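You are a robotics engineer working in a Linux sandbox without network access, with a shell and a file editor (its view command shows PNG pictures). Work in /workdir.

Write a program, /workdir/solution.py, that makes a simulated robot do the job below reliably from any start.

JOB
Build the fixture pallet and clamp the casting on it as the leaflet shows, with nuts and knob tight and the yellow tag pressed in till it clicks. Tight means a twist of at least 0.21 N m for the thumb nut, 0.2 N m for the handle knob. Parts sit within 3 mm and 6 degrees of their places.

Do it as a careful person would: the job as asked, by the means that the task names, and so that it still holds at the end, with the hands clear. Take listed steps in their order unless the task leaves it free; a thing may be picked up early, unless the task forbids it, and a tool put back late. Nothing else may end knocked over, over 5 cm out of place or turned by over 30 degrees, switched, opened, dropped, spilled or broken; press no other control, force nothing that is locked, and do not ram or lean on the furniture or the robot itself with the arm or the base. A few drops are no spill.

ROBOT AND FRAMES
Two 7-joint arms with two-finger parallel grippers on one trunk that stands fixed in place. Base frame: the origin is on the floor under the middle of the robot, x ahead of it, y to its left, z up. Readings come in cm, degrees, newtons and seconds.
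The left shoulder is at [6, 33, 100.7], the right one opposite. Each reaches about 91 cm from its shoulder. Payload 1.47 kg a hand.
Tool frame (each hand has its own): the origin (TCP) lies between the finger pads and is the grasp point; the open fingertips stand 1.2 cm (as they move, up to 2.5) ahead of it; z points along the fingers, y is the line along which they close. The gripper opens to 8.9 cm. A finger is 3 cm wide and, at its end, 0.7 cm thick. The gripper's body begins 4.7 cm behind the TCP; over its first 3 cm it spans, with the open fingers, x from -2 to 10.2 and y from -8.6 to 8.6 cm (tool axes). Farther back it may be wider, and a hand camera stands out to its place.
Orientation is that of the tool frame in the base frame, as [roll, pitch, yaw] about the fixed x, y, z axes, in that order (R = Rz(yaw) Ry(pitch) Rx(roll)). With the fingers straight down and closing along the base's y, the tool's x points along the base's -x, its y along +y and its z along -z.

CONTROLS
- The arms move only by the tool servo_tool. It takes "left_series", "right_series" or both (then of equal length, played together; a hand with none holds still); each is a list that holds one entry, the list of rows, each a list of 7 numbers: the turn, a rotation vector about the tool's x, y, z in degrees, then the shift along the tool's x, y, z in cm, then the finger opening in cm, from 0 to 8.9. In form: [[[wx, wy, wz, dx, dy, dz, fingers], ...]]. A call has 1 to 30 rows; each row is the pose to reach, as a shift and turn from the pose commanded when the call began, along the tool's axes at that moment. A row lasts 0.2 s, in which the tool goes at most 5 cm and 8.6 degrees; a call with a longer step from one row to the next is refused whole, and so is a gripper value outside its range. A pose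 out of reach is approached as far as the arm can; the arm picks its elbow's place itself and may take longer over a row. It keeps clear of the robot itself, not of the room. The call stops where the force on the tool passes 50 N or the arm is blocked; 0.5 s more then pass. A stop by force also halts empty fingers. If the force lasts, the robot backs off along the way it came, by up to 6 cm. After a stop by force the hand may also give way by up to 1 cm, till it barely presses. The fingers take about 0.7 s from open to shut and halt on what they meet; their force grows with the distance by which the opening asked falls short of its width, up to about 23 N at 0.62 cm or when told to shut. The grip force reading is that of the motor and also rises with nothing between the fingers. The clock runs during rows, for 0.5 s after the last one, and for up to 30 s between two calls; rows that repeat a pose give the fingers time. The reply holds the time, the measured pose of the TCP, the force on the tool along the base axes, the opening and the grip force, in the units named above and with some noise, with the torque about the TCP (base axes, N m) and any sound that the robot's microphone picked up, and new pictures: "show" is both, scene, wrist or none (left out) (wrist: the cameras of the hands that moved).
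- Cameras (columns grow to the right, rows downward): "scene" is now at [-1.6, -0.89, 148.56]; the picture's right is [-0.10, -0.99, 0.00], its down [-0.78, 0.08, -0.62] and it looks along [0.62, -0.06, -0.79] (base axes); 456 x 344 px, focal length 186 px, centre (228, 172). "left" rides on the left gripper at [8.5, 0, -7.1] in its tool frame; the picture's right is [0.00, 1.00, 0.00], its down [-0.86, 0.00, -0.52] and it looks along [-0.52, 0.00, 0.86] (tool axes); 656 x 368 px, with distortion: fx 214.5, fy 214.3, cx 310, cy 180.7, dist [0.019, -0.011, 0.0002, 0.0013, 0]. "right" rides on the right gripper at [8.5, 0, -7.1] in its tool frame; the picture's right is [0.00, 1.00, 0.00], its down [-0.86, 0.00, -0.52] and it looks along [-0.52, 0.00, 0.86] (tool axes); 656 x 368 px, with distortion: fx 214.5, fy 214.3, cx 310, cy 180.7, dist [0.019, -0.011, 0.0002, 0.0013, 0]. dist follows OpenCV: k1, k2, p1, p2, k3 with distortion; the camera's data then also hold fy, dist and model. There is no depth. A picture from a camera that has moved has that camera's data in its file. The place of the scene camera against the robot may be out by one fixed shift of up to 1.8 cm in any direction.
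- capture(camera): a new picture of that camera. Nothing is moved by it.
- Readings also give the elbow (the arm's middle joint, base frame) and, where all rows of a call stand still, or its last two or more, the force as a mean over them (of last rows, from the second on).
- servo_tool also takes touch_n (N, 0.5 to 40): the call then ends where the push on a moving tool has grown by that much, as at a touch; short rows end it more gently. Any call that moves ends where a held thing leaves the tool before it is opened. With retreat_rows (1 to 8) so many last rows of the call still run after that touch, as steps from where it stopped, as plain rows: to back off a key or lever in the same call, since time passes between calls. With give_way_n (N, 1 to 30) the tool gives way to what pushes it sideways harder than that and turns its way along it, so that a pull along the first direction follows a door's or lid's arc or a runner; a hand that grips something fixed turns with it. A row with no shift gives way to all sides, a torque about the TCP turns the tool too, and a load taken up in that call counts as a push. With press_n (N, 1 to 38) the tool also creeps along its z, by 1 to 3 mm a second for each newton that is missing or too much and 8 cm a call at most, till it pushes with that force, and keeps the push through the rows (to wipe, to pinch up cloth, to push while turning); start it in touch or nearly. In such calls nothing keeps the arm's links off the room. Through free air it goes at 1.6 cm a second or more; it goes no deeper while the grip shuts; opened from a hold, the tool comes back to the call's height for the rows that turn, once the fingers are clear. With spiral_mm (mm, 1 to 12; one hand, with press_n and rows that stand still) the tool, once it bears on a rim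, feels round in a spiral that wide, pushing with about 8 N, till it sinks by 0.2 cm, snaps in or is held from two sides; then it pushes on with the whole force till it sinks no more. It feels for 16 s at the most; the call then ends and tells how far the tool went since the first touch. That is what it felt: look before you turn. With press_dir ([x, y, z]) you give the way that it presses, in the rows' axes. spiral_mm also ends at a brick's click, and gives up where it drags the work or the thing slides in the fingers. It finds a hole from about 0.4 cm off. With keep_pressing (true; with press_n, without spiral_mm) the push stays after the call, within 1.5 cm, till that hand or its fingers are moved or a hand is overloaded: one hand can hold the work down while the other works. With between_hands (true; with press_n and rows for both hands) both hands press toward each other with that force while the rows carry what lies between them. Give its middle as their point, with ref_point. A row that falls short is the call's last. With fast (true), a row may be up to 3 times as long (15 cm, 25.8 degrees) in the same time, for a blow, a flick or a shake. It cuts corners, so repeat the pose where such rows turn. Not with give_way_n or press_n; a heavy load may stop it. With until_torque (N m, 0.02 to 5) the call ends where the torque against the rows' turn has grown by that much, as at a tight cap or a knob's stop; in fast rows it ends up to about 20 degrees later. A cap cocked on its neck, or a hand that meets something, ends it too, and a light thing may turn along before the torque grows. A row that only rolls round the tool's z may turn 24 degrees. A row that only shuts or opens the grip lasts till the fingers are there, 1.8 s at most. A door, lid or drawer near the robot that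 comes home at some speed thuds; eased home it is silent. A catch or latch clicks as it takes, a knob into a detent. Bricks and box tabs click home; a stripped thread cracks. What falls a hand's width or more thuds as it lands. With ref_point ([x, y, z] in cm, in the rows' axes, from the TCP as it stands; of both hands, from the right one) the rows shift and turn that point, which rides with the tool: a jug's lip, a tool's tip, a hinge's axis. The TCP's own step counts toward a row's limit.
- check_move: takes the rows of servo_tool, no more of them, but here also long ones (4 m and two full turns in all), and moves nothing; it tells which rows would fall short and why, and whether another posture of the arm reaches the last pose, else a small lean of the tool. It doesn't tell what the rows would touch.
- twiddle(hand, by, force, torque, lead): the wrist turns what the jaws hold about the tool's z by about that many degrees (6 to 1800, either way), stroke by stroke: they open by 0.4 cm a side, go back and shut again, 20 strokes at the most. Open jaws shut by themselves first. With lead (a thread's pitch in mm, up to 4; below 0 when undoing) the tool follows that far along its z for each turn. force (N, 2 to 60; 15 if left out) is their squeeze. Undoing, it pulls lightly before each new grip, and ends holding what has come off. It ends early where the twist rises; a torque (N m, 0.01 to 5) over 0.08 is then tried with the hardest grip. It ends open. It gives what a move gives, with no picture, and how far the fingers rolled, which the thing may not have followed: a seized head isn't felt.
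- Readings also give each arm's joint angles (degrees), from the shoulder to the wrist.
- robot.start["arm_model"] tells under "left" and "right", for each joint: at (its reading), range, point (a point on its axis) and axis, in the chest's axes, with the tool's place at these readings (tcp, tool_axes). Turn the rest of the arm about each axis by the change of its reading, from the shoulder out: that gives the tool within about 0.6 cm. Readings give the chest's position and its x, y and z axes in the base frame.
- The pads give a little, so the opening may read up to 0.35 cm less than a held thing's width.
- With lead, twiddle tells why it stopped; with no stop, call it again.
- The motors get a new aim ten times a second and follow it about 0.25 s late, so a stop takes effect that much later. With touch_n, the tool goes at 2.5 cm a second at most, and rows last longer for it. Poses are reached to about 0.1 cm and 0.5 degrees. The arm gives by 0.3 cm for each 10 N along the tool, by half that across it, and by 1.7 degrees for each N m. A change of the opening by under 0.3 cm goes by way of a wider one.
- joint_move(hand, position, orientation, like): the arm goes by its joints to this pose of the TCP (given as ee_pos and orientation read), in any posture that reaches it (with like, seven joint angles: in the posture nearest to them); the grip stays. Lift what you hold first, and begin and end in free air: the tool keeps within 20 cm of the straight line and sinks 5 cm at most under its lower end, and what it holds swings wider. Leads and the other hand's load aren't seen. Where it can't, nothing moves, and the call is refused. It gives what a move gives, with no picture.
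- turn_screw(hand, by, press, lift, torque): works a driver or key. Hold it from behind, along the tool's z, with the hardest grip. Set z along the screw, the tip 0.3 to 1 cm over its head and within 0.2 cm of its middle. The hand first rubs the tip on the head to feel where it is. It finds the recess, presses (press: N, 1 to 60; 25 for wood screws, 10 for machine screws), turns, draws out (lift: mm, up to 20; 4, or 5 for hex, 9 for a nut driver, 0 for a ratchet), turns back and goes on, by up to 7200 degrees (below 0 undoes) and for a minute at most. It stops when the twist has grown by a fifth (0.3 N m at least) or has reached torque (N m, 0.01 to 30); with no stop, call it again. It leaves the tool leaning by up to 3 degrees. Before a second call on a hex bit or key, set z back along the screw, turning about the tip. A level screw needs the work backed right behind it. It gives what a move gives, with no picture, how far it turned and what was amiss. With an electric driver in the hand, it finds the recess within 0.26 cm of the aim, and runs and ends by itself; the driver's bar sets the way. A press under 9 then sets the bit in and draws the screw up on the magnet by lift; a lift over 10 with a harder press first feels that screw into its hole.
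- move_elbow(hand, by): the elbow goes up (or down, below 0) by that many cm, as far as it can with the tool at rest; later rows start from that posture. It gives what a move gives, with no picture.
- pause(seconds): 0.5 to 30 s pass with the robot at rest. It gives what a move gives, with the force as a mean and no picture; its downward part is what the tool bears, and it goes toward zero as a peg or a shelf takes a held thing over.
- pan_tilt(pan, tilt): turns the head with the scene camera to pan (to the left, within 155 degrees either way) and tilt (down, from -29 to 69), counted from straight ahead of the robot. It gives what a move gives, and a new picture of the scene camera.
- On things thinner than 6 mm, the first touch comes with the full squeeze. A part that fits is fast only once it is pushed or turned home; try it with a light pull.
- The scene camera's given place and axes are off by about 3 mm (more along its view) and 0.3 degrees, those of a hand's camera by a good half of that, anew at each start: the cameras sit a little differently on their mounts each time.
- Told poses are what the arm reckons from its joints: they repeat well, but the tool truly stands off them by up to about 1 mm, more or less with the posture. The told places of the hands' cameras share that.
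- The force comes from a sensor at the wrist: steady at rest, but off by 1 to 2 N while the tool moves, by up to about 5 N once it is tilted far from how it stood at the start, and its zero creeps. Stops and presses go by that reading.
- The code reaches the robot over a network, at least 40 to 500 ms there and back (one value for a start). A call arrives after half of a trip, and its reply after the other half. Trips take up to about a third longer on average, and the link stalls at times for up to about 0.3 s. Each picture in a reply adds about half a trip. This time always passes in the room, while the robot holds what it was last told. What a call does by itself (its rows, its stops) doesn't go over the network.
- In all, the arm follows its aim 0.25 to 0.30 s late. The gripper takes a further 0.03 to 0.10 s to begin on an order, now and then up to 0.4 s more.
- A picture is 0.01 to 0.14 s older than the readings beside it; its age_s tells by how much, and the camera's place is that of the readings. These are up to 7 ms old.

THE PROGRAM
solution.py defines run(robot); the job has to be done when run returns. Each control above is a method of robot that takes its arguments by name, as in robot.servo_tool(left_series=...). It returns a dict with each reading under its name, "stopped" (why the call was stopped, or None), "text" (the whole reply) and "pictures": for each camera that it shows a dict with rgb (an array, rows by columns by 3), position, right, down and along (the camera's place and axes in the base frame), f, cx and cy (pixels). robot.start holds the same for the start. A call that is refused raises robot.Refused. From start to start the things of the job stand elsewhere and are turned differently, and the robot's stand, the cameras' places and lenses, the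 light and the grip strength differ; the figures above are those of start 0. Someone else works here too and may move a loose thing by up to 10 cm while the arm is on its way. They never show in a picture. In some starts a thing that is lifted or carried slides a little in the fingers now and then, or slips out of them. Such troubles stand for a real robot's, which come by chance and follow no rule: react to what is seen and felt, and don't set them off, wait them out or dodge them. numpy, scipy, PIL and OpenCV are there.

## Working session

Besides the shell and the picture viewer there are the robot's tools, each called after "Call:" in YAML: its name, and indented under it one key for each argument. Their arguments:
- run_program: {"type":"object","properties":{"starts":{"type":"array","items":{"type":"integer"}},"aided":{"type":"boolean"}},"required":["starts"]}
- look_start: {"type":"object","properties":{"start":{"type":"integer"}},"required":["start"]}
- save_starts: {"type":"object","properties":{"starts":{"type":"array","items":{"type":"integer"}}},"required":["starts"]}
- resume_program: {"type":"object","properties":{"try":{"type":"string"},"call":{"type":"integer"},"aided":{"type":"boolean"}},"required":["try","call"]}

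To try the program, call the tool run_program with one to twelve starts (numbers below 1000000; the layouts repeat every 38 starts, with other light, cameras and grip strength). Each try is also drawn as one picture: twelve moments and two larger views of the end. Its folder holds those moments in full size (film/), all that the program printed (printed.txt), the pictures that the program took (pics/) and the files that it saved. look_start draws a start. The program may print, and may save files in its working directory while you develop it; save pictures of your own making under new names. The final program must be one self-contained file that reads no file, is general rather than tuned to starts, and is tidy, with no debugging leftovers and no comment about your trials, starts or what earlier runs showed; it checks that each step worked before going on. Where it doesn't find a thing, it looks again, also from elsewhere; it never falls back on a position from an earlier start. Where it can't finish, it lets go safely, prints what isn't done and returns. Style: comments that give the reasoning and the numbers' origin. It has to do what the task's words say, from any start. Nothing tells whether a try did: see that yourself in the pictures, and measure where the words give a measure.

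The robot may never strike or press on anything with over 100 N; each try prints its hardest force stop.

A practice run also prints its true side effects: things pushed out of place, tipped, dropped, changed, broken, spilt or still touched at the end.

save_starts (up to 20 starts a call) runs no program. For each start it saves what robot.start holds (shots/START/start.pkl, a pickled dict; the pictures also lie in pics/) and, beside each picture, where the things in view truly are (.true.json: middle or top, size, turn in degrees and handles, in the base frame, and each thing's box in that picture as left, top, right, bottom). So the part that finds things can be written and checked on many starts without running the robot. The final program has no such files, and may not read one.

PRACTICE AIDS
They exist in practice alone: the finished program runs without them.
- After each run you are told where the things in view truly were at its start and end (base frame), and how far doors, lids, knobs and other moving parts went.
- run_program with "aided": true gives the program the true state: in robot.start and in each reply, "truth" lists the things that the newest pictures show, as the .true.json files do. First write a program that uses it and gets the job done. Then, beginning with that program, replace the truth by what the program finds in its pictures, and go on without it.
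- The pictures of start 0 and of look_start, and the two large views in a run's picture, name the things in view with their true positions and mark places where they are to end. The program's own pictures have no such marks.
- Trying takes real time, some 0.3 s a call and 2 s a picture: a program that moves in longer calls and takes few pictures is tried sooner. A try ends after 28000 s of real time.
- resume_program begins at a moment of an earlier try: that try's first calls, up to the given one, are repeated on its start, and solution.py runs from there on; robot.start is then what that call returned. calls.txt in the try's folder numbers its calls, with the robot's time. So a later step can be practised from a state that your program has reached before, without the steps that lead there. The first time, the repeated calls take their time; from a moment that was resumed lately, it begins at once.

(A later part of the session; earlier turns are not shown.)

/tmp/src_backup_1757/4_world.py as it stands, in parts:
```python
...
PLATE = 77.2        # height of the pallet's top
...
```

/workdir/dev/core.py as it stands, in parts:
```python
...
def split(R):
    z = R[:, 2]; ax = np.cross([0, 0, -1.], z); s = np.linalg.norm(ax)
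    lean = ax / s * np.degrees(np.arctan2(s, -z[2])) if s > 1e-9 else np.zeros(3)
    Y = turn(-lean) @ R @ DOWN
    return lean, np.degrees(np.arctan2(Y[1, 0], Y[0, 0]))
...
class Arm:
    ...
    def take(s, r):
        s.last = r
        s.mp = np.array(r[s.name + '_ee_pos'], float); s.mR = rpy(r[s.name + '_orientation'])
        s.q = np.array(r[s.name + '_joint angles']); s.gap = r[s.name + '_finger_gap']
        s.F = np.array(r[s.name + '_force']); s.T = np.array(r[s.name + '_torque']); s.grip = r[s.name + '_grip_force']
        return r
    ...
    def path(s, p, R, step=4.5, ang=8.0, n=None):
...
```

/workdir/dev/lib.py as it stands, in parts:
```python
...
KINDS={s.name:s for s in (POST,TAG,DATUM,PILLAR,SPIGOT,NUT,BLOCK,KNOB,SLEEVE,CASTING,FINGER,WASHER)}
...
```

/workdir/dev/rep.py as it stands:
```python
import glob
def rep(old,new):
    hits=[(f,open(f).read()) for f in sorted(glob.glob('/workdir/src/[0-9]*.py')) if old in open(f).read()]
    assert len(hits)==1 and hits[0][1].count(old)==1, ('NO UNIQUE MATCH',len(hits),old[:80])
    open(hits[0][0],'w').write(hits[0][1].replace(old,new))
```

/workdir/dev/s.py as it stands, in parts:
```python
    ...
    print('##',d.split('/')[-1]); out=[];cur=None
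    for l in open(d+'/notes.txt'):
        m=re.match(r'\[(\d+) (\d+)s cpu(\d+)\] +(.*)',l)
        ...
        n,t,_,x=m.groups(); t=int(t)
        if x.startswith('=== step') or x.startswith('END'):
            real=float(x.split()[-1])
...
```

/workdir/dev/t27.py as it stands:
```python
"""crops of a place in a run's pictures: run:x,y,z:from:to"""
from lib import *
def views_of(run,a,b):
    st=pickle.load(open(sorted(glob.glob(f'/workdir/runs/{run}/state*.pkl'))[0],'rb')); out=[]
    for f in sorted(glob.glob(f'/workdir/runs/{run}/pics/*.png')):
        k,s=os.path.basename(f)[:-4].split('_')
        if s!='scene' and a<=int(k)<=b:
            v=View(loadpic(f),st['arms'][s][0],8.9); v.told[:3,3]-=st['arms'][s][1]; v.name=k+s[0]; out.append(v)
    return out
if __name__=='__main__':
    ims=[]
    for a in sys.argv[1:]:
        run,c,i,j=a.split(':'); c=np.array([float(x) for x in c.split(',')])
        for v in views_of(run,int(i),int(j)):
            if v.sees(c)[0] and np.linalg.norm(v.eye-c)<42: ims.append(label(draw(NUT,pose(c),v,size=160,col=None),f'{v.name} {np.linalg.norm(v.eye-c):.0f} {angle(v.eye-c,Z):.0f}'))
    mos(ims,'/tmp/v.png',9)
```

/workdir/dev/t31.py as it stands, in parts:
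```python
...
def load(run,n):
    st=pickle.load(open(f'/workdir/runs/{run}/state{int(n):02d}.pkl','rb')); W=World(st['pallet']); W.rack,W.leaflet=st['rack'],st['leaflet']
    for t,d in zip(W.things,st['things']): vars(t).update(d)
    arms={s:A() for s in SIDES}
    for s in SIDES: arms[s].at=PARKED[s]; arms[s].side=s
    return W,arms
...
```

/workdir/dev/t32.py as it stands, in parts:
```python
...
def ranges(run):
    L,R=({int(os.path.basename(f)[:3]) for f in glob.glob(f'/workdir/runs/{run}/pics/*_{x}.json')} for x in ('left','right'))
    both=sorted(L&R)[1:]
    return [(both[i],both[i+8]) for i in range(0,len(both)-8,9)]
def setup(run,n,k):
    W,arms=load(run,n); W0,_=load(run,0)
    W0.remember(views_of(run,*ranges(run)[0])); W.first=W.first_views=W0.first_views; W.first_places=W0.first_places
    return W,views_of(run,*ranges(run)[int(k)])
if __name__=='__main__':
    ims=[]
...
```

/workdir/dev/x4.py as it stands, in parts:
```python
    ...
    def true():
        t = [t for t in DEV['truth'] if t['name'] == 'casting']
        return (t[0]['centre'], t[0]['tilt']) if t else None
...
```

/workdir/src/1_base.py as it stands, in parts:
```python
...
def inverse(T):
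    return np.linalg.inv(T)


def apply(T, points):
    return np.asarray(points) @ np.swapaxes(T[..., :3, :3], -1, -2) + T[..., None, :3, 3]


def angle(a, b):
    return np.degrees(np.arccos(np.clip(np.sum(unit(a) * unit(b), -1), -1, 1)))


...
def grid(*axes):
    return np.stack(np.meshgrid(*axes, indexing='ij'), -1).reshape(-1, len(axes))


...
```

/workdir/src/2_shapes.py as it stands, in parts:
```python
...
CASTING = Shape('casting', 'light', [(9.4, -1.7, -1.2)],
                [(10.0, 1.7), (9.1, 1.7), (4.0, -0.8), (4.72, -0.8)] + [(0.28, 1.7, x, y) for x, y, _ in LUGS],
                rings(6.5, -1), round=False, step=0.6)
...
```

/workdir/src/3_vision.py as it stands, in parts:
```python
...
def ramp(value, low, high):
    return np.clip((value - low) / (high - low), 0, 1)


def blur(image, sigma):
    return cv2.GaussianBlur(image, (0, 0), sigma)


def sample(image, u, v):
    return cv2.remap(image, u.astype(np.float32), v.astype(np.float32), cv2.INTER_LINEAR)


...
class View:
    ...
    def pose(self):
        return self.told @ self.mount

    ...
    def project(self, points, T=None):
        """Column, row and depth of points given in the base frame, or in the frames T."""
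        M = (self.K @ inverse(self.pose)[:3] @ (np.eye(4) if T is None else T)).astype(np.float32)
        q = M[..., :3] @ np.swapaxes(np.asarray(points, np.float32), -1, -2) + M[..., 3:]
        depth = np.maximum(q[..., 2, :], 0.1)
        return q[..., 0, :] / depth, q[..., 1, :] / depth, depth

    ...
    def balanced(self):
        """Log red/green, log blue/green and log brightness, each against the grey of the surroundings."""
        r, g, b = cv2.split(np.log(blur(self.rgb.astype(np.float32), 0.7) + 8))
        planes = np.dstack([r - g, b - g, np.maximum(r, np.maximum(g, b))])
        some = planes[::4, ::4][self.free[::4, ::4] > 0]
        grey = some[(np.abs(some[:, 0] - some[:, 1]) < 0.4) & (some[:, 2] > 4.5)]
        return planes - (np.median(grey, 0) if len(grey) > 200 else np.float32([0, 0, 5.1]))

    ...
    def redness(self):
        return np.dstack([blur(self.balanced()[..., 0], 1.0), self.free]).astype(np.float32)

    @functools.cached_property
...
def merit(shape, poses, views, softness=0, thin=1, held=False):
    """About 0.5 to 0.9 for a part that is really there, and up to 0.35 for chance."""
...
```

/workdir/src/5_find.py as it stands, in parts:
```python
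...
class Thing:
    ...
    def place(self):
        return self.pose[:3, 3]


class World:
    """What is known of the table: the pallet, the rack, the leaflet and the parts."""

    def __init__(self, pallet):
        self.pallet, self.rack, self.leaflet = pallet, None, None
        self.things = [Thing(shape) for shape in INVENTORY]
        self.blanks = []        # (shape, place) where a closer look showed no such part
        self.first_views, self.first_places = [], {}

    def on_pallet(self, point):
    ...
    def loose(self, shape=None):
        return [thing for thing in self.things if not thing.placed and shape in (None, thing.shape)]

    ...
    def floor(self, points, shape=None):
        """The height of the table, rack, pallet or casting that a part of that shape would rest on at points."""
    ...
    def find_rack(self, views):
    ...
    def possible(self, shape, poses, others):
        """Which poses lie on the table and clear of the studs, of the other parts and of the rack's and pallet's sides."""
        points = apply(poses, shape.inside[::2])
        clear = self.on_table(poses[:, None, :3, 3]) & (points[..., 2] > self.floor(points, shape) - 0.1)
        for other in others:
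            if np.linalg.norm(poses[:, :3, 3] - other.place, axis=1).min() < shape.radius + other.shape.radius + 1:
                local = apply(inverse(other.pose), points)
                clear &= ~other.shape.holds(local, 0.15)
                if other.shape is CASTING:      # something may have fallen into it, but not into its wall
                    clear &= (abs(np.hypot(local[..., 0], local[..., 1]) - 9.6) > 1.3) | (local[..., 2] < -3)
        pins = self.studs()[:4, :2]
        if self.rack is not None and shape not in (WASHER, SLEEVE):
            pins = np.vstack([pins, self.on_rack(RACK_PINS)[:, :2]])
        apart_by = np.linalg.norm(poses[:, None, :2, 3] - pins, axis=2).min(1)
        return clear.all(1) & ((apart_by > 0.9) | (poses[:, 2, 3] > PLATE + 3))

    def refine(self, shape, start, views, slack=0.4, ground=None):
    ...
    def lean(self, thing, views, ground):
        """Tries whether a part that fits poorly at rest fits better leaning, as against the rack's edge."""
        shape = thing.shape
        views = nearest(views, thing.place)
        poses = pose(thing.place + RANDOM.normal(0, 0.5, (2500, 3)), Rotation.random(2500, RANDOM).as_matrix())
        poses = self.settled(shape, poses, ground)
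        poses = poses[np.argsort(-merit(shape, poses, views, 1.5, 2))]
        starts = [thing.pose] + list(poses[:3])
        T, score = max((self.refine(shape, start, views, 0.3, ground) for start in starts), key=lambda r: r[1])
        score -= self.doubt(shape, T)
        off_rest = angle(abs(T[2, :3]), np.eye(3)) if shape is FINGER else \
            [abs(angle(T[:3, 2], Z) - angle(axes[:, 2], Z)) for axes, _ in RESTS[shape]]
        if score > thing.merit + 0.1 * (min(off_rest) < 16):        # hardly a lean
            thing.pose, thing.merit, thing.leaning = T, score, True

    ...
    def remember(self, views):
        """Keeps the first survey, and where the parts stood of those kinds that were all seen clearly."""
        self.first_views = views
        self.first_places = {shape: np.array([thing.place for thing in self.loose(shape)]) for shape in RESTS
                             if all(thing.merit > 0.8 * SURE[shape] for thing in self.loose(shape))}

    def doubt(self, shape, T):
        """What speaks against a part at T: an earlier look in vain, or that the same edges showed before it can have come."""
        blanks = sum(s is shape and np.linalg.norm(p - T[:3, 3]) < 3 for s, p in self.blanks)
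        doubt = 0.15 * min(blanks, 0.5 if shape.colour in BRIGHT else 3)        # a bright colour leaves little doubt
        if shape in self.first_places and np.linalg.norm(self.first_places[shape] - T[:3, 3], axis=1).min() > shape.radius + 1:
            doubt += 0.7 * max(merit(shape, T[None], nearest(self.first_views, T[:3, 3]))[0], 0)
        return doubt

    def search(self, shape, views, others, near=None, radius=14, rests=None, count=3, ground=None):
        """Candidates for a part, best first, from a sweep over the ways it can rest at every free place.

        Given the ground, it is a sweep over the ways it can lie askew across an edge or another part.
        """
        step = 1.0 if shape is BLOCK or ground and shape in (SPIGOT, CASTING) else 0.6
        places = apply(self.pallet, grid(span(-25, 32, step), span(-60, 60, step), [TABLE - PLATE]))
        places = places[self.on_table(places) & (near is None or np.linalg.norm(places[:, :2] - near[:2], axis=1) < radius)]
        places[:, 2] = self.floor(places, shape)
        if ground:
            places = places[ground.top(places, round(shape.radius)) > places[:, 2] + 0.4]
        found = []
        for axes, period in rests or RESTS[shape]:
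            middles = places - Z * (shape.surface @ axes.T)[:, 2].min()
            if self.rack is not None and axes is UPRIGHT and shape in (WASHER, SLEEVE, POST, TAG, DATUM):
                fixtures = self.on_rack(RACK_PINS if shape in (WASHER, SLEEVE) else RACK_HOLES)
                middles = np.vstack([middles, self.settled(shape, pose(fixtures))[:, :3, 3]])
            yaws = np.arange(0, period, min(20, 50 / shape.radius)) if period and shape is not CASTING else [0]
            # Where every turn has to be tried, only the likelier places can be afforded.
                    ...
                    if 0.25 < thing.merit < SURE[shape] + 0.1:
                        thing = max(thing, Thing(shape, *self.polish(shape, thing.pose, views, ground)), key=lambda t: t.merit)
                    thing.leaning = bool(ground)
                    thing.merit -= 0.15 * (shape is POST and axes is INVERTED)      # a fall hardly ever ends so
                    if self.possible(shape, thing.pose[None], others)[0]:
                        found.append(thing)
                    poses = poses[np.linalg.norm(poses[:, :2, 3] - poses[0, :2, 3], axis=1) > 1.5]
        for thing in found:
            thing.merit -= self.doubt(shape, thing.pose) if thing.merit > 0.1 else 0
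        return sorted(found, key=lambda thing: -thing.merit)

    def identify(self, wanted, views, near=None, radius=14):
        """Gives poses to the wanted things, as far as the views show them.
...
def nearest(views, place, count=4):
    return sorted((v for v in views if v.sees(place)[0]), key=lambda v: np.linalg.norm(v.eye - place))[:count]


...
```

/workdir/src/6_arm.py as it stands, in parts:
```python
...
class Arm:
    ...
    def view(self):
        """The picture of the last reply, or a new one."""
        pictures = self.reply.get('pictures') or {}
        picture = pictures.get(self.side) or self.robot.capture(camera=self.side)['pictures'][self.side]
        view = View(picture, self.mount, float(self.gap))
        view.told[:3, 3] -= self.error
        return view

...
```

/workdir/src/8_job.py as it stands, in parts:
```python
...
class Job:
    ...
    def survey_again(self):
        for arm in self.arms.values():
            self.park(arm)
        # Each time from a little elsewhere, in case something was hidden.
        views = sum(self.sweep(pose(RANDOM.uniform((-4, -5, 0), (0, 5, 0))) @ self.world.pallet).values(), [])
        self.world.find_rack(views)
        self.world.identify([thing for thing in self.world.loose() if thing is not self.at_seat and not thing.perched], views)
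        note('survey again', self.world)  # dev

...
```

View /tmp/v.png

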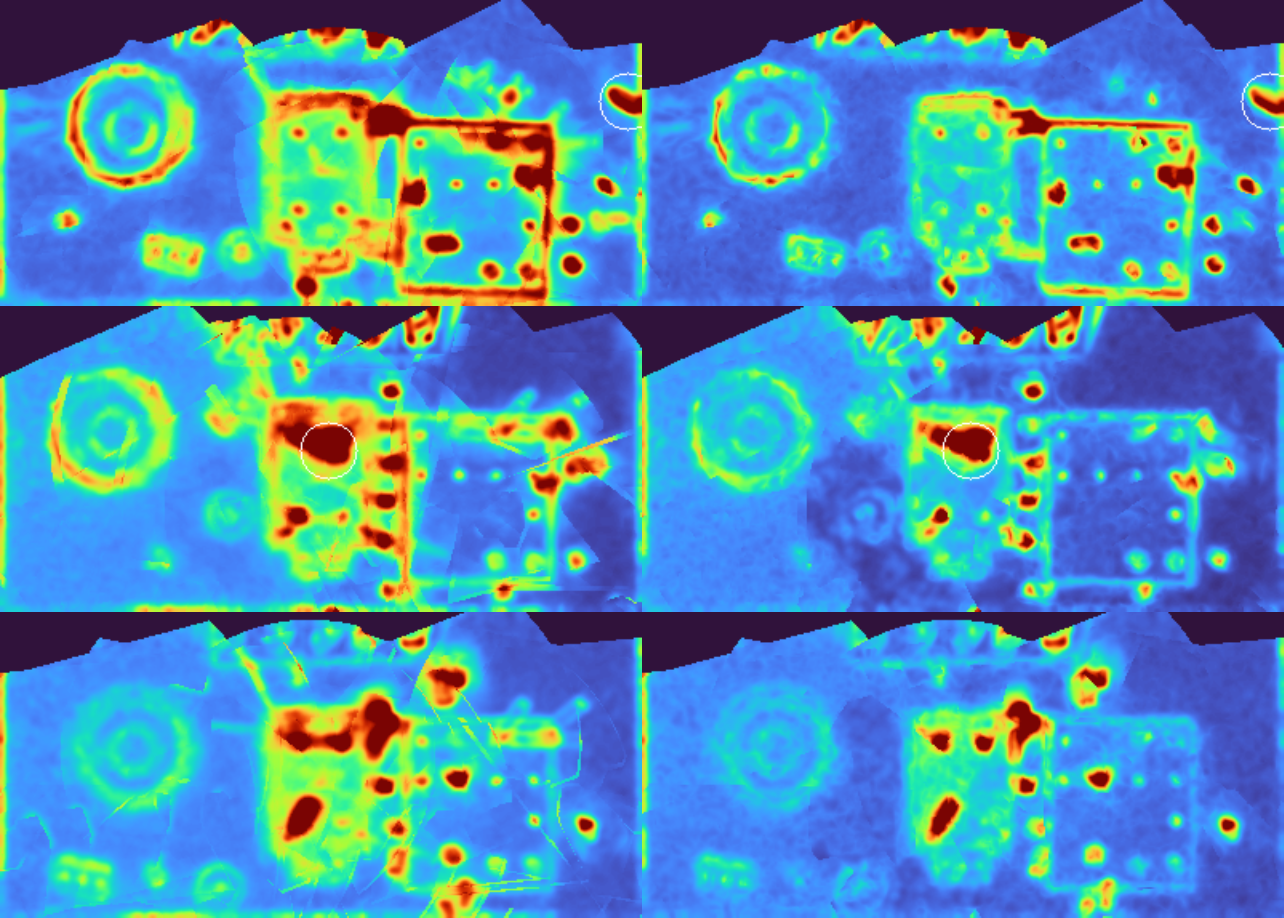

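```bash
cd /workdir/dev; cp -r ../src /tmp/src_before; cat > /tmp/e.py <<'E'
from rep import rep
rep('''class World:
    """What is known''','''class Comparison:
    """Tells where the table looks different now than in the first survey, from maps of it with cells of 0.3."""

    def __init__(self, world, views):
        self.corner = world.pallet @ pose((-25, -62, 0))
        self.places = apply(self.corner, 0.3 * grid(np.arange(190), np.arange(414), [0]))
        self.places[:, 2] = world.floor(self.places, CASTING) + 0.4
        self.before = [self.chart(view) for view in views]

    def chart(self, view):
        """Each place's hue and brightness against its surroundings, and whether the view shows it from near enough."""
        u, v, depth = (a.reshape(190, -1) for a in view.project(self.places))
        shown = np.float32(sample(view.free, u, v) * (depth > 3) * (np.linalg.norm(self.places - view.eye, axis=1) < 45).reshape(u.shape))
        colours = sample(view.balanced(), u, v) * shown[..., None] * np.float32([3, 3, 1])
        return colours - blur(colours, 10) / (blur(shown, 10)[..., None] + 1e-3), shown

    @functools.lru_cache(20)
    def change(self, view):
        """The difference from the likest of the earlier pictures, from 0 for their grain to 1; also 1 where it can't tell."""
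        (colours, shown), least = self.chart(view), np.ones((190, 414), np.float32)
        for earlier, shown_then in self.before:
            both = shown * shown_then
            if both.any():
                differs = blur(np.minimum(abs(colours - earlier).sum(2), 0.4) * both, 2) / (blur(both, 2) + 1e-3)
                least = np.minimum(least, np.where(both > 0, differs, 1))
        return ramp(least - (np.percentile(least[least < 1], 30) if least.min() < 1 else 0), 0.04, 0.12)

    def novelty(self, points, views):
        """What has really come there shows in all of the views."""
        x, y, _ = np.moveaxis(np.round(apply(inverse(self.corner), points) / 0.3).astype(int), -1, 0)
        return np.min([self.change(view).take(414 * x + y, mode='clip') for view in views], 0)


class World:
    """What is known''')
rep('''        self.first_views, self.first_places = [], {}
''','''        self.comparison, self.first_places = None, {}
''')
rep('''        self.first_views = views
''','''        self.comparison = Comparison(self, views)
''')
rep('''    def doubt(self, shape, T):
        """What speaks against a part at T: an earlier look in vain, or that the same edges showed before it can have come."""
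''','''    def unchanged(self, shape, points, views):
        """How surely nothing has come to the points since the first survey, which showed no such part there."""
        if shape not in self.first_places:
            return np.zeros(len(points))
        elsewhere = np.linalg.norm(points[:, None, :2] - self.first_places[shape][:, :2], axis=2).min(1) > shape.radius + 1
        return elsewhere * (1 - self.comparison.novelty(points, views))

    def doubt(self, shape, T, views):
        """What speaks against a part at T: an earlier look in vain, or that the place looks as it always did."""
''')
rep('''        if shape in self.first_places and np.linalg.norm(self.first_places[shape] - T[:3, 3], axis=1).min() > shape.radius + 1:
            doubt += 0.7 * max(merit(shape, T[None], nearest(self.first_views, T[:3, 3]))[0], 0)
        return doubt
''','''        return doubt + 0.5 * max(self.unchanged(shape, apply(T, shape.inside), views).mean() - 0.3, 0)
''')
rep("score -= self.doubt(shape, T)","score -= self.doubt(shape, T, views)")
rep("self.doubt(shape, thing.pose) if thing.merit > 0.1 else 0","self.doubt(shape, thing.pose, views)")
rep('''        places[:, 2] = self.floor(places, shape)
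        if ground:
''','''        if shape is not CASTING:        # its middle is a hole
            places = places[self.unchanged(shape, places, views) < 0.6]
        places[:, 2] = self.floor(places, shape)
        if ground:
''')
rep('''        return np.dstack([blur(self.balanced()[..., 0], 1.0), self.free]).astype(np.float32)
''','''        """The dark plate counts as less red than it is, so that steel stands out on it too."""
        red, _, light = cv2.split(self.balanced())
        return np.dstack([blur(red + 0.15 * np.minimum(light + 0.6, 0), 1.0), self.free]).astype(np.float32)
''')
rep('''        return clear.all(1) & ((apart_by > 0.9) | (poses[:, 2, 3] > PLATE + 3))
''','''        low = apply(poses, shape.surface[::4])[..., 2].min(1) < np.maximum(self.floor(poses[:, :3, 3], shape), PLATE) + 1
        return clear.all(1) & low & ((apart_by > 0.9) | (poses[:, 2, 3] > PLATE + 3))
''')
E
PYTHONPATH=. python /tmp/e.py; sed -i 's/W.first=W.first_views=W0.first_views; W.first_places=W0.first_places/W.first=W.first_views=getattr(W0,"first_views",None); W.comparison=getattr(W0,"comparison",None); W.first_places=W0.first_places/' t32.py
cat > t34.py <<'E'
"""identify on all repeated surveys, against truth"""
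from t32 import *
import re
cv2.setNumThreads(1)
def cases():
    for d in sorted(glob.glob('/workdir/runs/019_*')+glob.glob('/workdir/runs/022_*')):
        if not os.path.exists(d+'/notes.txt'): continue
        run=os.path.basename(d); step=0; k=0; seen=set()
        for l in open(d+'/notes.txt'):
            if '=== step' in l: step=int(l.split('=== step')[1].split()[0])
            if 'survey again' in l:
                k+=1
                if k<len(ranges(run)) and step not in seen: seen.add(step); yield run,step,k
def one(c):
    run,step,k=c; W,views=setup(run,step,k); a,b=ranges(run)[k]; truth={}
    for f in sorted(glob.glob(f'/workdir/runs/{run}/pics/*.true.json')):
        if a<=int(os.path.basename(f)[:3])<=b:
            d=json.load(open(f))
            for t in (d if isinstance(d,list) else d['things']): truth[(t['name'].replace('data ',''),tuple(np.round(t['centre'])))]=t
    t0=time.time(); W.find_rack(views); W.identify(W.loose(),views); out=f'{run} step {step} survey {k} {time.time()-t0:.0f}s'
    for th in W.loose():
        ok=th.pose is not None and any(n==th.shape.name and np.linalg.norm(th.place-t['centre'])<1 for (n,_),t in truth.items())
        if not ok: out+=f' [{th.shape.name[-4:]} '+('NONE' if th.pose is None else f'{th.place.round(0)} m{th.merit:.2f} @{angle(th.pose[:3,2],Z):.0f}')+']'
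    for (n,_),t in truth.items():
        if n in KINDS and not any(th.pose is not None and th.shape.name==n and np.linalg.norm(th.place-t['centre'])<1.2 for th in W.things): out+=f'\n     MISSED {n} {t["centre"]} {t["tilt"]}'
    return out
if __name__=='__main__':
    from multiprocessing import Pool
    C=[c for c in cases() if len(sys.argv)<2 or f'{c[0]}:{c[2]}' in sys.argv[1:]]; print(len(C))
    with Pool(2,maxtasksperchild=1) as p:
        for o in p.imap(one,C): print(o,flush=True)
E
ls ../runs/022_start62/pics/*.true.json | head -2; timeout 570 python t34.py
```

```text
29
019_start1 step 3 survey 1 24s [post [ 68. -12.  75.] m0.43 @90] [ nut [ 46. -31.  76.] m0.82 @0] [ nut [ 61. -46.  75.] m0.77 @0] [ nut [56. 16. 75.] m0.75 @0] [eeve [ 66. -32.  80.] m0.82 @0] [nger [ 36. -19.  75.] m0.65 @90] [sher [ 42. -39.  77.] m0.95 @0] [eeve [ 66. -39.  80.] m0.73 @0] [nger [ 72. -12.  74.] m0.33 @0] [sher [ 42. -32.  77.] m0.92 @0] [tag [ 60. -52.  75.] m0.76 @0] [ball [ 43. -11.  77.] m0.70 @0] [llar [ 51. -17.  78.] m0.97 @0] [igot [44. 18. 75.] m0.89 @0] [lock [47. 29. 75.] m0.88 @0] [knob [48. 38. 76.] m0.55 @0] [ting [67. 39. 76.] m1.07 @0]
019_start1 step 14 survey 3 14s [post [68.  6. 78.] m0.45 @90] [ nut [ 46. -31.  76.] m0.82 @0] [ nut [ 61. -45.  75.] m0.76 @0] [nger [ 43. -20.  76.] m0.76 @0] [sher [ 42. -39.  77.] m0.94 @0] [nger [ 36. -19.  75.] m0.64 @90] [sher [ 42. -32.  77.] m0.90 @0]
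019_start1 step 15 survey 4 19s [post [73. -5. 75.] m0.39 @90] [ nut [ 46. -31.  76.] m0.81 @0] [ nut [ 61. -45.  75.] m0.77 @0] [sher [ 42. -39.  77.] m0.94 @0] [nger [ 36. -19.  75.] m0.65 @90] [sher [ 42. -32.  77.] m0.90 @0]
019_start1 step 17 survey 5 19s [post [72.  3. 75.] m0.38 @90] [ nut [ 46. -31.  76.] m0.80 @0] [ nut [ 61. -45.  75.] m0.76 @0] [nger [ 36. -19.  75.] m0.64 @90] [sher [ 45. -28.  76.] m0.92 @0]
019_start13 step 2 survey 1 24s [post [ 69. -39.  77.] m0.65 @90] [post [ 67. -11.  75.] m0.47 @90] [ nut [ 63. -18.  76.] m0.79 @0] [ nut [ 50. -46.  75.] m0.78 @0] [ nut [ 85. -28.  75.] m0.77 @0] [eeve [ 76. -32.  80.] m0.78 @0] [nger [ 70. -23.  76.] m0.78 @0] [sher [ 53. -39.  77.] m0.89 @0] [eeve [ 76. -39.  80.] m0.71 @0] [nger [46. -3. 74.] m0.71 @0] [sher [ 53. -32.  77.] m0.85 @0] [tag [ 61. -13.  75.] m0.71 @0] [ball [68. -9. 77.] m0.54 @32] [llar [ 70. -17.  78.] m0.91 @0] [igot [47. 19. 75.] m0.82 @0] [lock [70. 53. 75.] m0.88 @0] [knob [52. 51. 76.] m0.50 @0] [ting [65. 27. 76.] m1.11 @0]
019_start13 step 4 survey 3 29s [ nut [ 85. -28.  75.] m0.77 @0] [ nut [ 50. -46.  75.] m0.77 @0] [ nut [ 52. -18.  76.] m0.76 @0] [eeve [ 76. -32.  80.] m0.82 @0] [nger [ 70. -23.  76.] m0.80 @0] [sher [ 53. -32.  77.] m0.89 @0] [eeve [ 76. -39.  80.] m0.72 @0] [nger [46. -3. 74.] m0.73 @0] [sher [ 53. -39.  77.] m0.88 @0] [tag NONE] [ball [68. -9. 77.] m0.57 @34] [llar [ 59. -28.  78.] m1.01 @0] [igot [47. 19. 75.] m0.80 @0] [lock [70. 53. 75.] m0.87 @0] [knob [52. 51. 76.] m0.46 @0] [ting [65. 27. 76.] m1.11 @0]
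019_start13 step 5 survey 8 30s [ nut [ 85. -28.  75.] m0.78 @0] [ nut [ 52. -18.  76.] m0.76 @0] [ nut [ 50. -46.  75.] m0.76 @0] [eeve [ 76. -32.  80.] m0.82 @0] [nger [ 70. -23.  76.] m0.76 @0] [sher [ 53. -39.  77.] m0.87 @0] [eeve [ 76. -39.  80.] m0.74 @0] [nger [46. -3. 74.] m0.72 @0] [sher [ 53. -32.  77.] m0.85 @0] [tag NONE] [ball [68. -9. 77.] m0.56 @33] [llar [ 59. -28.  78.] m1.01 @0] [igot [47. 19. 75.] m0.80 @0] [lock [70. 53. 75.] m0.86 @0] [knob [52. 51. 76.] m0.45 @0] [ting [65. 27. 76.] m1.11 @0]
019_start13 step 7 survey 9 30s [ nut [ 85. -28.  75.] m0.77 @0] [ nut [ 52. -18.  76.] m0.77 @0] [ nut [ 50. -46.  75.] m0.76 @0] [eeve [ 76. -32.  80.] m0.85 @0] [nger [ 70. -23.  76.] m0.80 @0] [sher [ 53. -39.  77.] m0.91 @0] [eeve [ 76. -39.  80.] m0.75 @0] [nger [46. -3. 74.] m0.73 @0] [sher [ 53. -32.  77.] m0.88 @0] [tag NONE] [ball [68. -9. 77.] m0.57 @33] [igot [56. 13. 77.] m0.58 @30] [lock [70. 53. 75.] m0.88 @0] [knob [52. 51. 76.] m0.47 @0] [ting [65. 27. 76.] m1.12 @0]
019_start13 step 9 survey 12 27s [ nut [ 85. -28.  75.] m0.78 @0] [ nut [ 60. -10.  75.] m0.73 @0] [eeve [ 76. -32.  80.] m0.85 @0] [nger [ 70. -23.  76.] m0.81 @0] [sher [ 53. -39.  77.] m0.94 @0] [eeve [ 76. -39.  80.] m0.77 @0] [nger [46. -3. 74.] m0.72 @0] [sher [ 53. -32.  77.] m0.91 @0] [tag NONE] [ball [68. -9. 77.] m0.56 @33] [igot [56. 13. 77.] m0.60 @30] [lock [67. 48. 76.] m0.81 @90] [knob [52. 51. 76.] m0.47 @0] [ting [65. 27. 76.] m1.10 @0]
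019_start13 step 10 survey 13 33s [ nut [ 85. -28.  75.] m0.78 @0] [ nut [ 60. -10.  75.] m0.72 @0] [eeve [ 76. -32.  80.] m0.84 @0] [nger [ 70. -23.  76.] m0.81 @0] [sher [ 53. -39.  77.] m0.95 @0] [eeve [ 76. -39.  80.] m0.75 @0] [nger [46. -3. 74.] m0.73 @0] [sher [ 53. -32.  77.] m0.91 @0] [tag NONE] [ball [68. -9. 77.] m0.54 @33] [igot [56. 13. 77.] m0.57 @30] [lock [67. 48. 76.] m0.84 @90] [knob [53. 54. 76.] m0.54 @131] [ting [65. 27. 76.] m1.11 @0]
019_start13 step 14 survey 14 18s [ nut [ 85. -28.  75.] m0.76 @0] [ nut [ 60. -10.  75.] m0.44 @180] [nger [ 70. -23.  76.] m0.80 @0] [sher [ 53. -39.  77.] m0.94 @0] [nger NONE] [sher [ 53. -32.  77.] m0.91 @0] [tag NONE] [ball [ 97. -59.  75.] m0.35 @90] [igot [57. 14. 75.] m0.46 @0] [lock [67. 48. 76.] m0.85 @90]
019_start19 step 2 survey 1 27s [post [66.  5. 75.] m0.56 @90] [post [83.  2. 75.] m0.36 @90] [ nut [ 62. -26.  76.] m0.75 @0] [ nut [73.  3. 75.] m0.75 @0] [ nut [ 48. -32.  75.] m0.65 @0] [eeve [ 71. -17.  80.] m0.83 @0] [nger [42.  2. 74.] m0.66 @0] [sher [ 47. -24.  77.] m0.96 @0] [eeve [ 71. -24.  80.] m0.75 @0] [nger [ 72. -30.  74.] m0.66 @0] [sher [ 47. -17.  77.] m0.94 @0] [tag [ 42. -18.  75.] m0.42 @180] [ball [81. 20. 77.] m0.63 @0] [llar [ 65. -32.  76.] m0.98 @0] [igot [56. 33. 75.] m0.77 @0] [lock [76. 32. 75.] m0.84 @0] [knob [48. 45. 76.] m0.48 @0] [ting [71. 55. 76.] m0.94 @0]
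019_start19 step 3 survey 2 27s [post [83.  2. 75.] m0.40 @90] [ nut [ 62. -26.  76.] m0.81 @0] [ nut [73.  3. 75.] m0.73 @0] [ nut [ 48. -32.  75.] m0.70 @0] [eeve [ 71. -17.  80.] m0.86 @0] [nger [ 72. -30.  74.] m0.65 @0] [sher [ 47. -24.  77.] m0.97 @0] [eeve [ 71. -24.  80.] m0.75 @0] [nger [42.  2. 74.] m0.65 @0] [sher [ 47. -17.  77.] m0.94 @0] [tag [ 42. -18.  75.] m0.43 @61] [ball [81. 20. 77.] m0.62 @0] [llar [ 65. -32.  76.] m0.97 @0] [igot [56. 33. 75.] m0.76 @0] [lock [76. 32. 75.] m0.81 @0] [knob [48. 45. 76.] m0.46 @0] [ting [71. 55. 76.] m0.91 @0]
019_start19 step 4 survey 3 27s [post [83.  2. 75.] m0.42 @90] [ nut [ 62. -26.  76.] m0.77 @0] [ nut [73.  3. 75.] m0.76 @0] [ nut [ 48. -32.  75.] m0.65 @0] [eeve [ 71. -17.  80.] m0.84 @0] [nger [42.  2. 74.] m0.67 @0] [sher [ 47. -24.  77.] m0.96 @0] [eeve [ 71. -24.  80.] m0.75 @0] [nger [ 72. -30.  74.] m0.66 @0] [sher [ 47. -17.  77.] m0.93 @0] [tag NONE] [ball [81. 20. 77.] m0.65 @0] [llar [ 65. -32.  76.] m0.98 @0] [igot [56. 33. 75.] m0.75 @0] [lock [76. 32. 75.] m0.82 @0] [knob [48. 45. 76.] m0.50 @0] [ting [71. 55. 76.] m0.95 @0]
019_start19 step 5 survey 8 25s [post [83.  2. 75.] m0.37 @90] [ nut [73.  3. 75.] m0.77 @0] [ nut [ 62. -26.  76.] m0.77 @0] [ nut [ 48. -32.  75.] m0.63 @0] [eeve [ 71. -17.  80.] m0.82 @0] [nger [42.  2. 74.] m0.67 @0] [sher [ 47. -24.  77.] m0.97 @0] [eeve [ 71. -24.  80.] m0.77 @0] [nger [ 72. -30.  74.] m0.65 @0] [sher [ 47. -17.  77.] m0.95 @0] [tag NONE] [ball [81. 20. 77.] m0.64 @0] [llar [ 65. -32.  76.] m0.98 @0] [igot [56. 33. 75.] m0.76 @0] [lock [76. 32. 75.] m0.80 @0] [knob [48. 45. 76.] m0.50 @0] [ting [71. 55. 76.] m0.95 @0]
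019_start19 step 9 survey 9 24s [post [83.  2. 75.] m0.36 @90] [ nut [ 62. -26.  76.] m0.77 @0] [ nut [ 48. -32.  75.] m0.64 @0] [eeve [ 71. -17.  80.] m0.82 @0] [nger [42.  2. 74.] m0.66 @0] [sher [ 47. -24.  77.] m0.96 @0] [eeve [ 71. -24.  80.] m0.75 @0] [nger [ 72. -30.  74.] m0.65 @0] [sher [ 47. -17.  77.] m0.95 @0] [tag NONE] [ball [81. 20. 77.] m0.63 @0] [lock [72. 30. 76.] m0.71 @90] [knob [48. 45. 76.] m0.48 @0] [ting [71. 55. 76.] m0.95 @0]
019_start19 step 10 survey 10 35s [post [83.  2. 75.] m0.40 @90] [ nut [ 62. -26.  76.] m0.76 @0] [ nut [ 48. -32.  75.] m0.72 @0] [eeve [ 71. -17.  80.] m0.83 @0] [nger [42.  2. 74.] m0.66 @0] [sher [ 47. -24.  77.] m0.95 @0] [eeve [ 71. -24.  80.] m0.76 @0] [nger [ 72. -30.  74.] m0.66 @0] [sher [ 47. -17.  77.] m0.93 @0] [tag NONE] [ball [81. 20. 77.] m0.63 @0] [lock [72. 30. 76.] m0.72 @90] [knob [ 62. -26.  79.] m0.43 @58] [ting [71. 55. 76.] m0.95 @0]
019_start9 step 3 survey 1 22s [post [72. -5. 75.] m0.49 @90] [ nut [ 50. -19.  76.] m0.87 @0] [ nut [55. -8. 75.] m0.81 @0] [ nut [76. -5. 75.] m0.71 @0] [eeve [ 71. -27.  80.] m0.86 @0] [nger [48. -8. 74.] m0.66 @0] [sher [ 48. -34.  77.] m0.96 @0] [eeve [ 71. -34.  80.] m0.79 @0] [nger [ 43. -21.  75.] m0.59 @28] [sher [ 48. -27.  77.] m0.92 @0] [tag [ 40. -17.  75.] m0.72 @0] [ball [82. 10. 77.] m0.60 @0] [llar [ 80. -17.  76.] m0.89 @90] [igot [43. 25. 75.] m0.80 @0] [lock [46. 50. 75.] m0.74 @0] [knob [46. 37. 76.] m0.50 @0] [ting [69. 41. 76.] m0.97 @0]
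019_start9 step 4 survey 4 32s [post [71. -5. 75.] m0.47 @83] [ nut [ 50. -19.  76.] m0.86 @0] [ nut [55. -8. 75.] m0.83 @0] [ nut [76. -5. 75.] m0.72 @0] [eeve [ 71. -27.  80.] m0.88 @0] [nger [48. -8. 74.] m0.67 @0] [sher [ 48. -34.  77.] m0.97 @0] [eeve [ 71. -34.  80.] m0.79 @0] [nger [ 43. -21.  76.] m0.58 @27] [sher [ 48. -27.  77.] m0.93 @0] [tag [ 47. -12.  77.] m0.51 @90] [ball [82. 10. 77.] m0.62 @0] [llar [ 80. -17.  76.] m0.88 @90] [igot [44. 25. 75.] m0.79 @0] [lock [46. 50. 75.] m0.77 @0] [knob [46. 37. 76.] m0.50 @0] [ting [69. 41. 76.] m0.97 @0]
019_start9 step 5 survey 5 32s [post [70. -4. 75.] m0.43 @90] [ nut [ 50. -19.  76.] m0.86 @0] [ nut [55. -8. 75.] m0.81 @0] [ nut [76. -5. 75.] m0.73 @0] [eeve [ 71. -27.  80.] m0.88 @0] [nger [48. -8. 74.] m0.66 @0] [sher [ 48. -34.  77.] m0.95 @0] [eeve [ 71. -34.  80.] m0.79 @0] [nger [ 43. -21.  76.] m0.57 @28] [sher [ 48. -27.  77.] m0.93 @0] [tag [ 48. -12.  77.] m0.49 @90] [ball [82. 10. 77.] m0.63 @0] [llar [ 80. -17.  76.] m0.88 @90] [igot [43. 25. 75.] m0.79 @0] [lock [46. 50. 75.] m0.74 @0] [knob [46. 37. 76.] m0.50 @0] [ting [69. 41. 76.] m0.97 @0]
019_start9 step 10 survey 7 33s [post [70. -5. 75.] m0.51 @90] [ nut [55. -8. 75.] m0.82 @0] [ nut [76. -5. 75.] m0.72 @0] [eeve [ 71. -27.  80.] m0.85 @0] [nger [48. -8. 74.] m0.66 @0] [sher [ 48. -34.  77.] m0.96 @0] [eeve [ 71. -34.  80.] m0.79 @0] [nger [ 43. -21.  75.] m0.59 @152] [sher [ 48. -27.  77.] m0.93 @0] [tag [ 48. -12.  77.] m0.51 @90] [ball [84.  6. 75.] m0.44 @90] [knob [52. 32. 76.] m0.51 @131] [ting [69. 41. 76.] m0.97 @0]
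019_start9 step 13 survey 13 45s [post [71. -5. 75.] m0.26 @73] [ nut [55. -8. 75.] m0.81 @0] [ nut [76. -5. 75.] m0.70 @0] [nger [ 60. -17.  76.] m0.85 @0] [sher [ 48. -34.  77.] m0.97 @0] [nger [ 43. -21.  75.] m0.59 @152] [sher [ 48. -27.  77.] m0.93 @0] [tag [ 48. -12.  77.] m0.49 @90] [ball [74. 13. 78.] m0.34 @74] [knob [47. 43. 75.] m0.50 @90] [ting [62.  9. 84.] m0.74 @30]
022_start41 step 0 survey 1 27s [post [ 62. -39.  77.] m0.72 @0] [post [ 57. -36.  77.] m0.68 @0] [post [69. -2. 77.] m0.48 @0] [post [72. 12. 75.] m0.33 @90] [ nut [ 46. -39.  75.] m0.71 @0] [ nut [36.  1. 75.] m0.71 @0] [ nut [ 37. -18.  75.] m0.44 @90] [eeve [ 66. -22.  80.] m0.90 @0] [nger [ 52. -27.  76.] m0.82 @0] [sher [ 43. -29.  77.] m0.91 @0] [eeve [ 66. -29.  80.] m0.77 @0] [nger [47. -3. 75.] m0.66 @155] [sher [ 43. -22.  77.] m0.91 @0] [tag [ 71. -39.  75.] m0.80 @0] [ball [ 50. -34.  77.] m0.68 @0] [llar [ 74. -23.  76.] m1.02 @0] [igot [42. 34. 75.] m0.76 @0] [lock [46. 48. 75.] m0.71 @0] [knob [41. 57. 76.] m0.51 @0] [ting [67. 48. 76.] m0.92 @0]
022_start41 step 3 survey 2 34s [post [72. 13. 75.] m0.36 @90] [ nut [ 46. -38.  75.] m0.71 @0] [ nut [36.  1. 75.] m0.69 @0] [ nut [ 37. -18.  75.] m0.48 @90] [eeve [ 66. -22.  80.] m0.84 @0] [nger [ 52. -27.  76.] m0.81 @0] [sher [ 43. -29.  77.] m0.93 @0] [eeve [ 66. -29.  80.] m0.74 @0] [nger [47. -3. 75.] m0.64 @22] [sher [ 43. -22.  77.] m0.92 @0] [tag [ 71. -39.  75.] m0.77 @0] [ball [ 50. -34.  77.] m0.66 @0] [llar [ 74. -23.  76.] m1.03 @0] [igot [42. 34. 75.] m0.76 @0] [lock [46. 48. 75.] m0.70 @0] [knob [41. 57. 76.] m0.53 @0] [ting [67. 48. 76.] m0.92 @0]
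022_start48 step 6 survey 1 12s [ nut [ 57. -53.  75.] m0.82 @0] [ nut [ 41. -31.  75.] m0.71 @0] [ nut [ 40. -23.  75.] m0.69 @0] [eeve [ 50. -26.  80.] m0.88 @0] [nger [ 57. -43.  76.] m0.83 @0] [sher [ 47. -44.  77.] m0.97 @0] [eeve [ 71. -44.  80.] m0.84 @0] [nger [ 52. -50.  74.] m0.73 @0] [sher [ 47. -37.  77.] m0.93 @0] [llar [83. -8. 76.] m0.92 @90] [igot [48. 43. 75.] m0.86 @0] [lock [46. 19. 75.] m0.87 @0] [knob [57. 44. 76.] m0.57 @0] [ting [62. 19. 76.] m1.18 @0]
022_start57 step 0 survey 1 30s [post [51.  4. 77.] m0.73 @0] [post [58.  4. 77.] m0.61 @0] [post [79.  3. 77.] m0.55 @0] [post [69. 15. 78.] m0.65 @90] [ nut [ 62. -26.  76.] m0.79 @0] [ nut [73.  3. 75.] m0.73 @0] [ nut [ 48. -32.  75.] m0.69 @0] [eeve [ 71. -17.  80.] m0.80 @0] [nger [42.  2. 74.] m0.68 @0] [sher [ 48. -24.  77.] m1.00 @0] [eeve [ 71. -24.  80.] m0.65 @0] [nger [ 73. -30.  74.] m0.65 @0] [sher [ 48. -17.  77.] m0.95 @0] [tag [ 42. -18.  75.] m0.44 @180] [ball [81. 20. 77.] m0.48 @0] [llar [ 65. -32.  76.] m0.94 @0] [igot [56. 33. 75.] m0.73 @0] [lock [76. 32. 75.] m0.70 @0] [knob [48. 45. 76.] m0.44 @0] [ting [71. 55. 76.] m0.71 @0]
022_start57 step 3 survey 2 29s [post [68. 15. 78.] m0.73 @90] [ nut [73.  3. 75.] m0.72 @0] [ nut [ 62. -26.  76.] m0.68 @0] [ nut [ 48. -32.  75.] m0.66 @0] [eeve [ 71. -17.  80.] m0.80 @0] [nger [42.  2. 74.] m0.67 @0] [sher [ 48. -24.  77.] m0.98 @0] [eeve [ 71. -24.  80.] m0.68 @0] [nger [ 73. -30.  74.] m0.62 @0] [sher [ 48. -17.  77.] m0.94 @0] [tag [ 42. -18.  75.] m0.41 @180] [ball [81. 20. 77.] m0.62 @0] [llar [ 65. -32.  76.] m0.96 @0] [igot [56. 33. 75.] m0.75 @0] [lock [76. 32. 75.] m0.79 @0] [knob [48. 46. 76.] m0.50 @0] [ting [71. 55. 76.] m0.93 @0]
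022_start62 step 0 survey 1 28s [post [ 44. -41.  77.] m0.72 @0] [post [ 69. -18.  77.] m0.61 @0] [post [38.  0. 75.] m0.68 @90] [post [ 66. -47.  75.] m0.36 @90] [ nut [49. -7. 76.] m0.79 @0] [ nut [32. 14. 75.] m0.74 @0] [ nut [ 36. -36.  75.] m0.72 @0] [eeve [ 58. -22.  80.] m0.78 @0] [nger [ 40. -12.  76.] m0.77 @0] [sher [ 34. -28.  77.] m0.90 @0] [eeve [ 58. -29.  80.] m0.72 @0] [nger [ 52. -29.  76.] m0.74 @0] [sher [ 35. -21.  77.] m0.87 @0] [tag [ 43. -36.  75.] m0.81 @0] [ball [ 66. -25.  77.] m0.58 @0] [llar [62. -1. 76.] m0.71 @90] [igot [38. 26. 75.] m0.81 @0] [lock [38. 39. 75.] m0.70 @0] [knob [44. 58. 76.] m0.53 @0] [ting [61. 46. 76.] m0.98 @0]
022_start62 step 3 survey 2 23s [post [66.  9. 78.] m0.30 @92] [ nut [49. -7. 76.] m0.83 @0] [ nut [ 36. -36.  75.] m0.66 @0] [ nut [32. 14. 75.] m0.63 @0] [eeve [ 58. -22.  80.] m0.78 @0] [nger [ 39. -12.  76.] m0.77 @0] [sher [ 35. -21.  77.] m0.93 @0] [eeve [ 58. -29.  80.] m0.69 @0] [nger [ 52. -29.  76.] m0.74 @0] [sher [ 34. -28.  77.] m0.92 @0] [tag [ 43. -36.  75.] m0.79 @0] [ball [ 66. -25.  77.] m0.62 @0] [llar [62. -1. 76.] m0.70 @90] [igot [38. 26. 75.] m0.86 @0] [lock [38. 39. 75.] m0.80 @0] [knob [44. 58. 76.] m0.46 @0] [ting [61. 46. 76.] m1.01 @0]ls: cannot access '../runs/022_start62/pics/*.true.json': No such file or directory
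```

```bash
cd /workdir; ls; ls src dev runs; wc -l src/*
```

```text
dev
pics
runs
shots
solution.py
src
start0
dev:
base0.py
base1.py
build.py
c.sh
cal14.pkl
cam.py
core.py
drop.py
exp.py
footer.py
j.py
lib.py
m1.py
m2.py
m3.py
m4.py
mos.py
n.sh
pk.py
q.py
q2.py
rep.py
s.py
t1.py
t10.py
t11.py
t12.py
t13.py
t14.py
t15.py
t16.py
t17.py
t18.py
t19.py
t2.py
t20.py
t21.py
t22.py
t23.py
t24.py
t25.py
t26.py
t27.py
t28.py
t29.py
t3.py
t30.py
t31.py
t32.py
t33.py
t34.py
t4.py
t5.py
t6.py
t7.py
t8.py
t9.py
v.py
x1.py
x2.py
x3.py
x4.py

runs:
002_start1
004_start0
005_start14
006_start14
007_start14
008_start0
008_start23
008_start32
008_start5
009_start14
010_start14
011_start1
011_start11
011_start12
011_start21
011_start22
011_start24
011_start3
011_start33
011_start4
011_start6
011_start8
011_start9
012_start12
012_start23
012_start4
012_start8
013_start12
013_start23
013_start4
013_start8
014_start12
014_start23
014_start4
014_start8
015_start10
015_start13
015_start14
015_start15
015_start16
015_start17
015_start18
015_start19
015_start2
015_start20
015_start25
015_start7
016_start26
016_start27
016_start28
016_start29
016_start30
016_start31
016_start34
016_start35
016_start36
016_start37
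017_start26
018_start0
018_start21
018_start36
018_start4
019_start1
019_start13
019_start19
019_start9
020_start6
020_start9
021_start47
021_start51
021_start57
021_start71
022_start40
022_start41
022_start43
022_start44
022_start45
022_start46
022_start48
022_start49
022_start50
022_start57
022_start62
022_start66

src:
1_base.py
2_shapes.py
3_vision.py
4_world.py
5_find.py
6_arm.py
7_plan.py
8_job.py
   114 src/1_base.py
   128 src/2_shapes.py
   261 src/3_vision.py
    84 src/4_world.py
   463 src/5_find.py
   235 src/6_arm.py
   322 src/7_plan.py
   698 src/8_job.py
  2305 total
```

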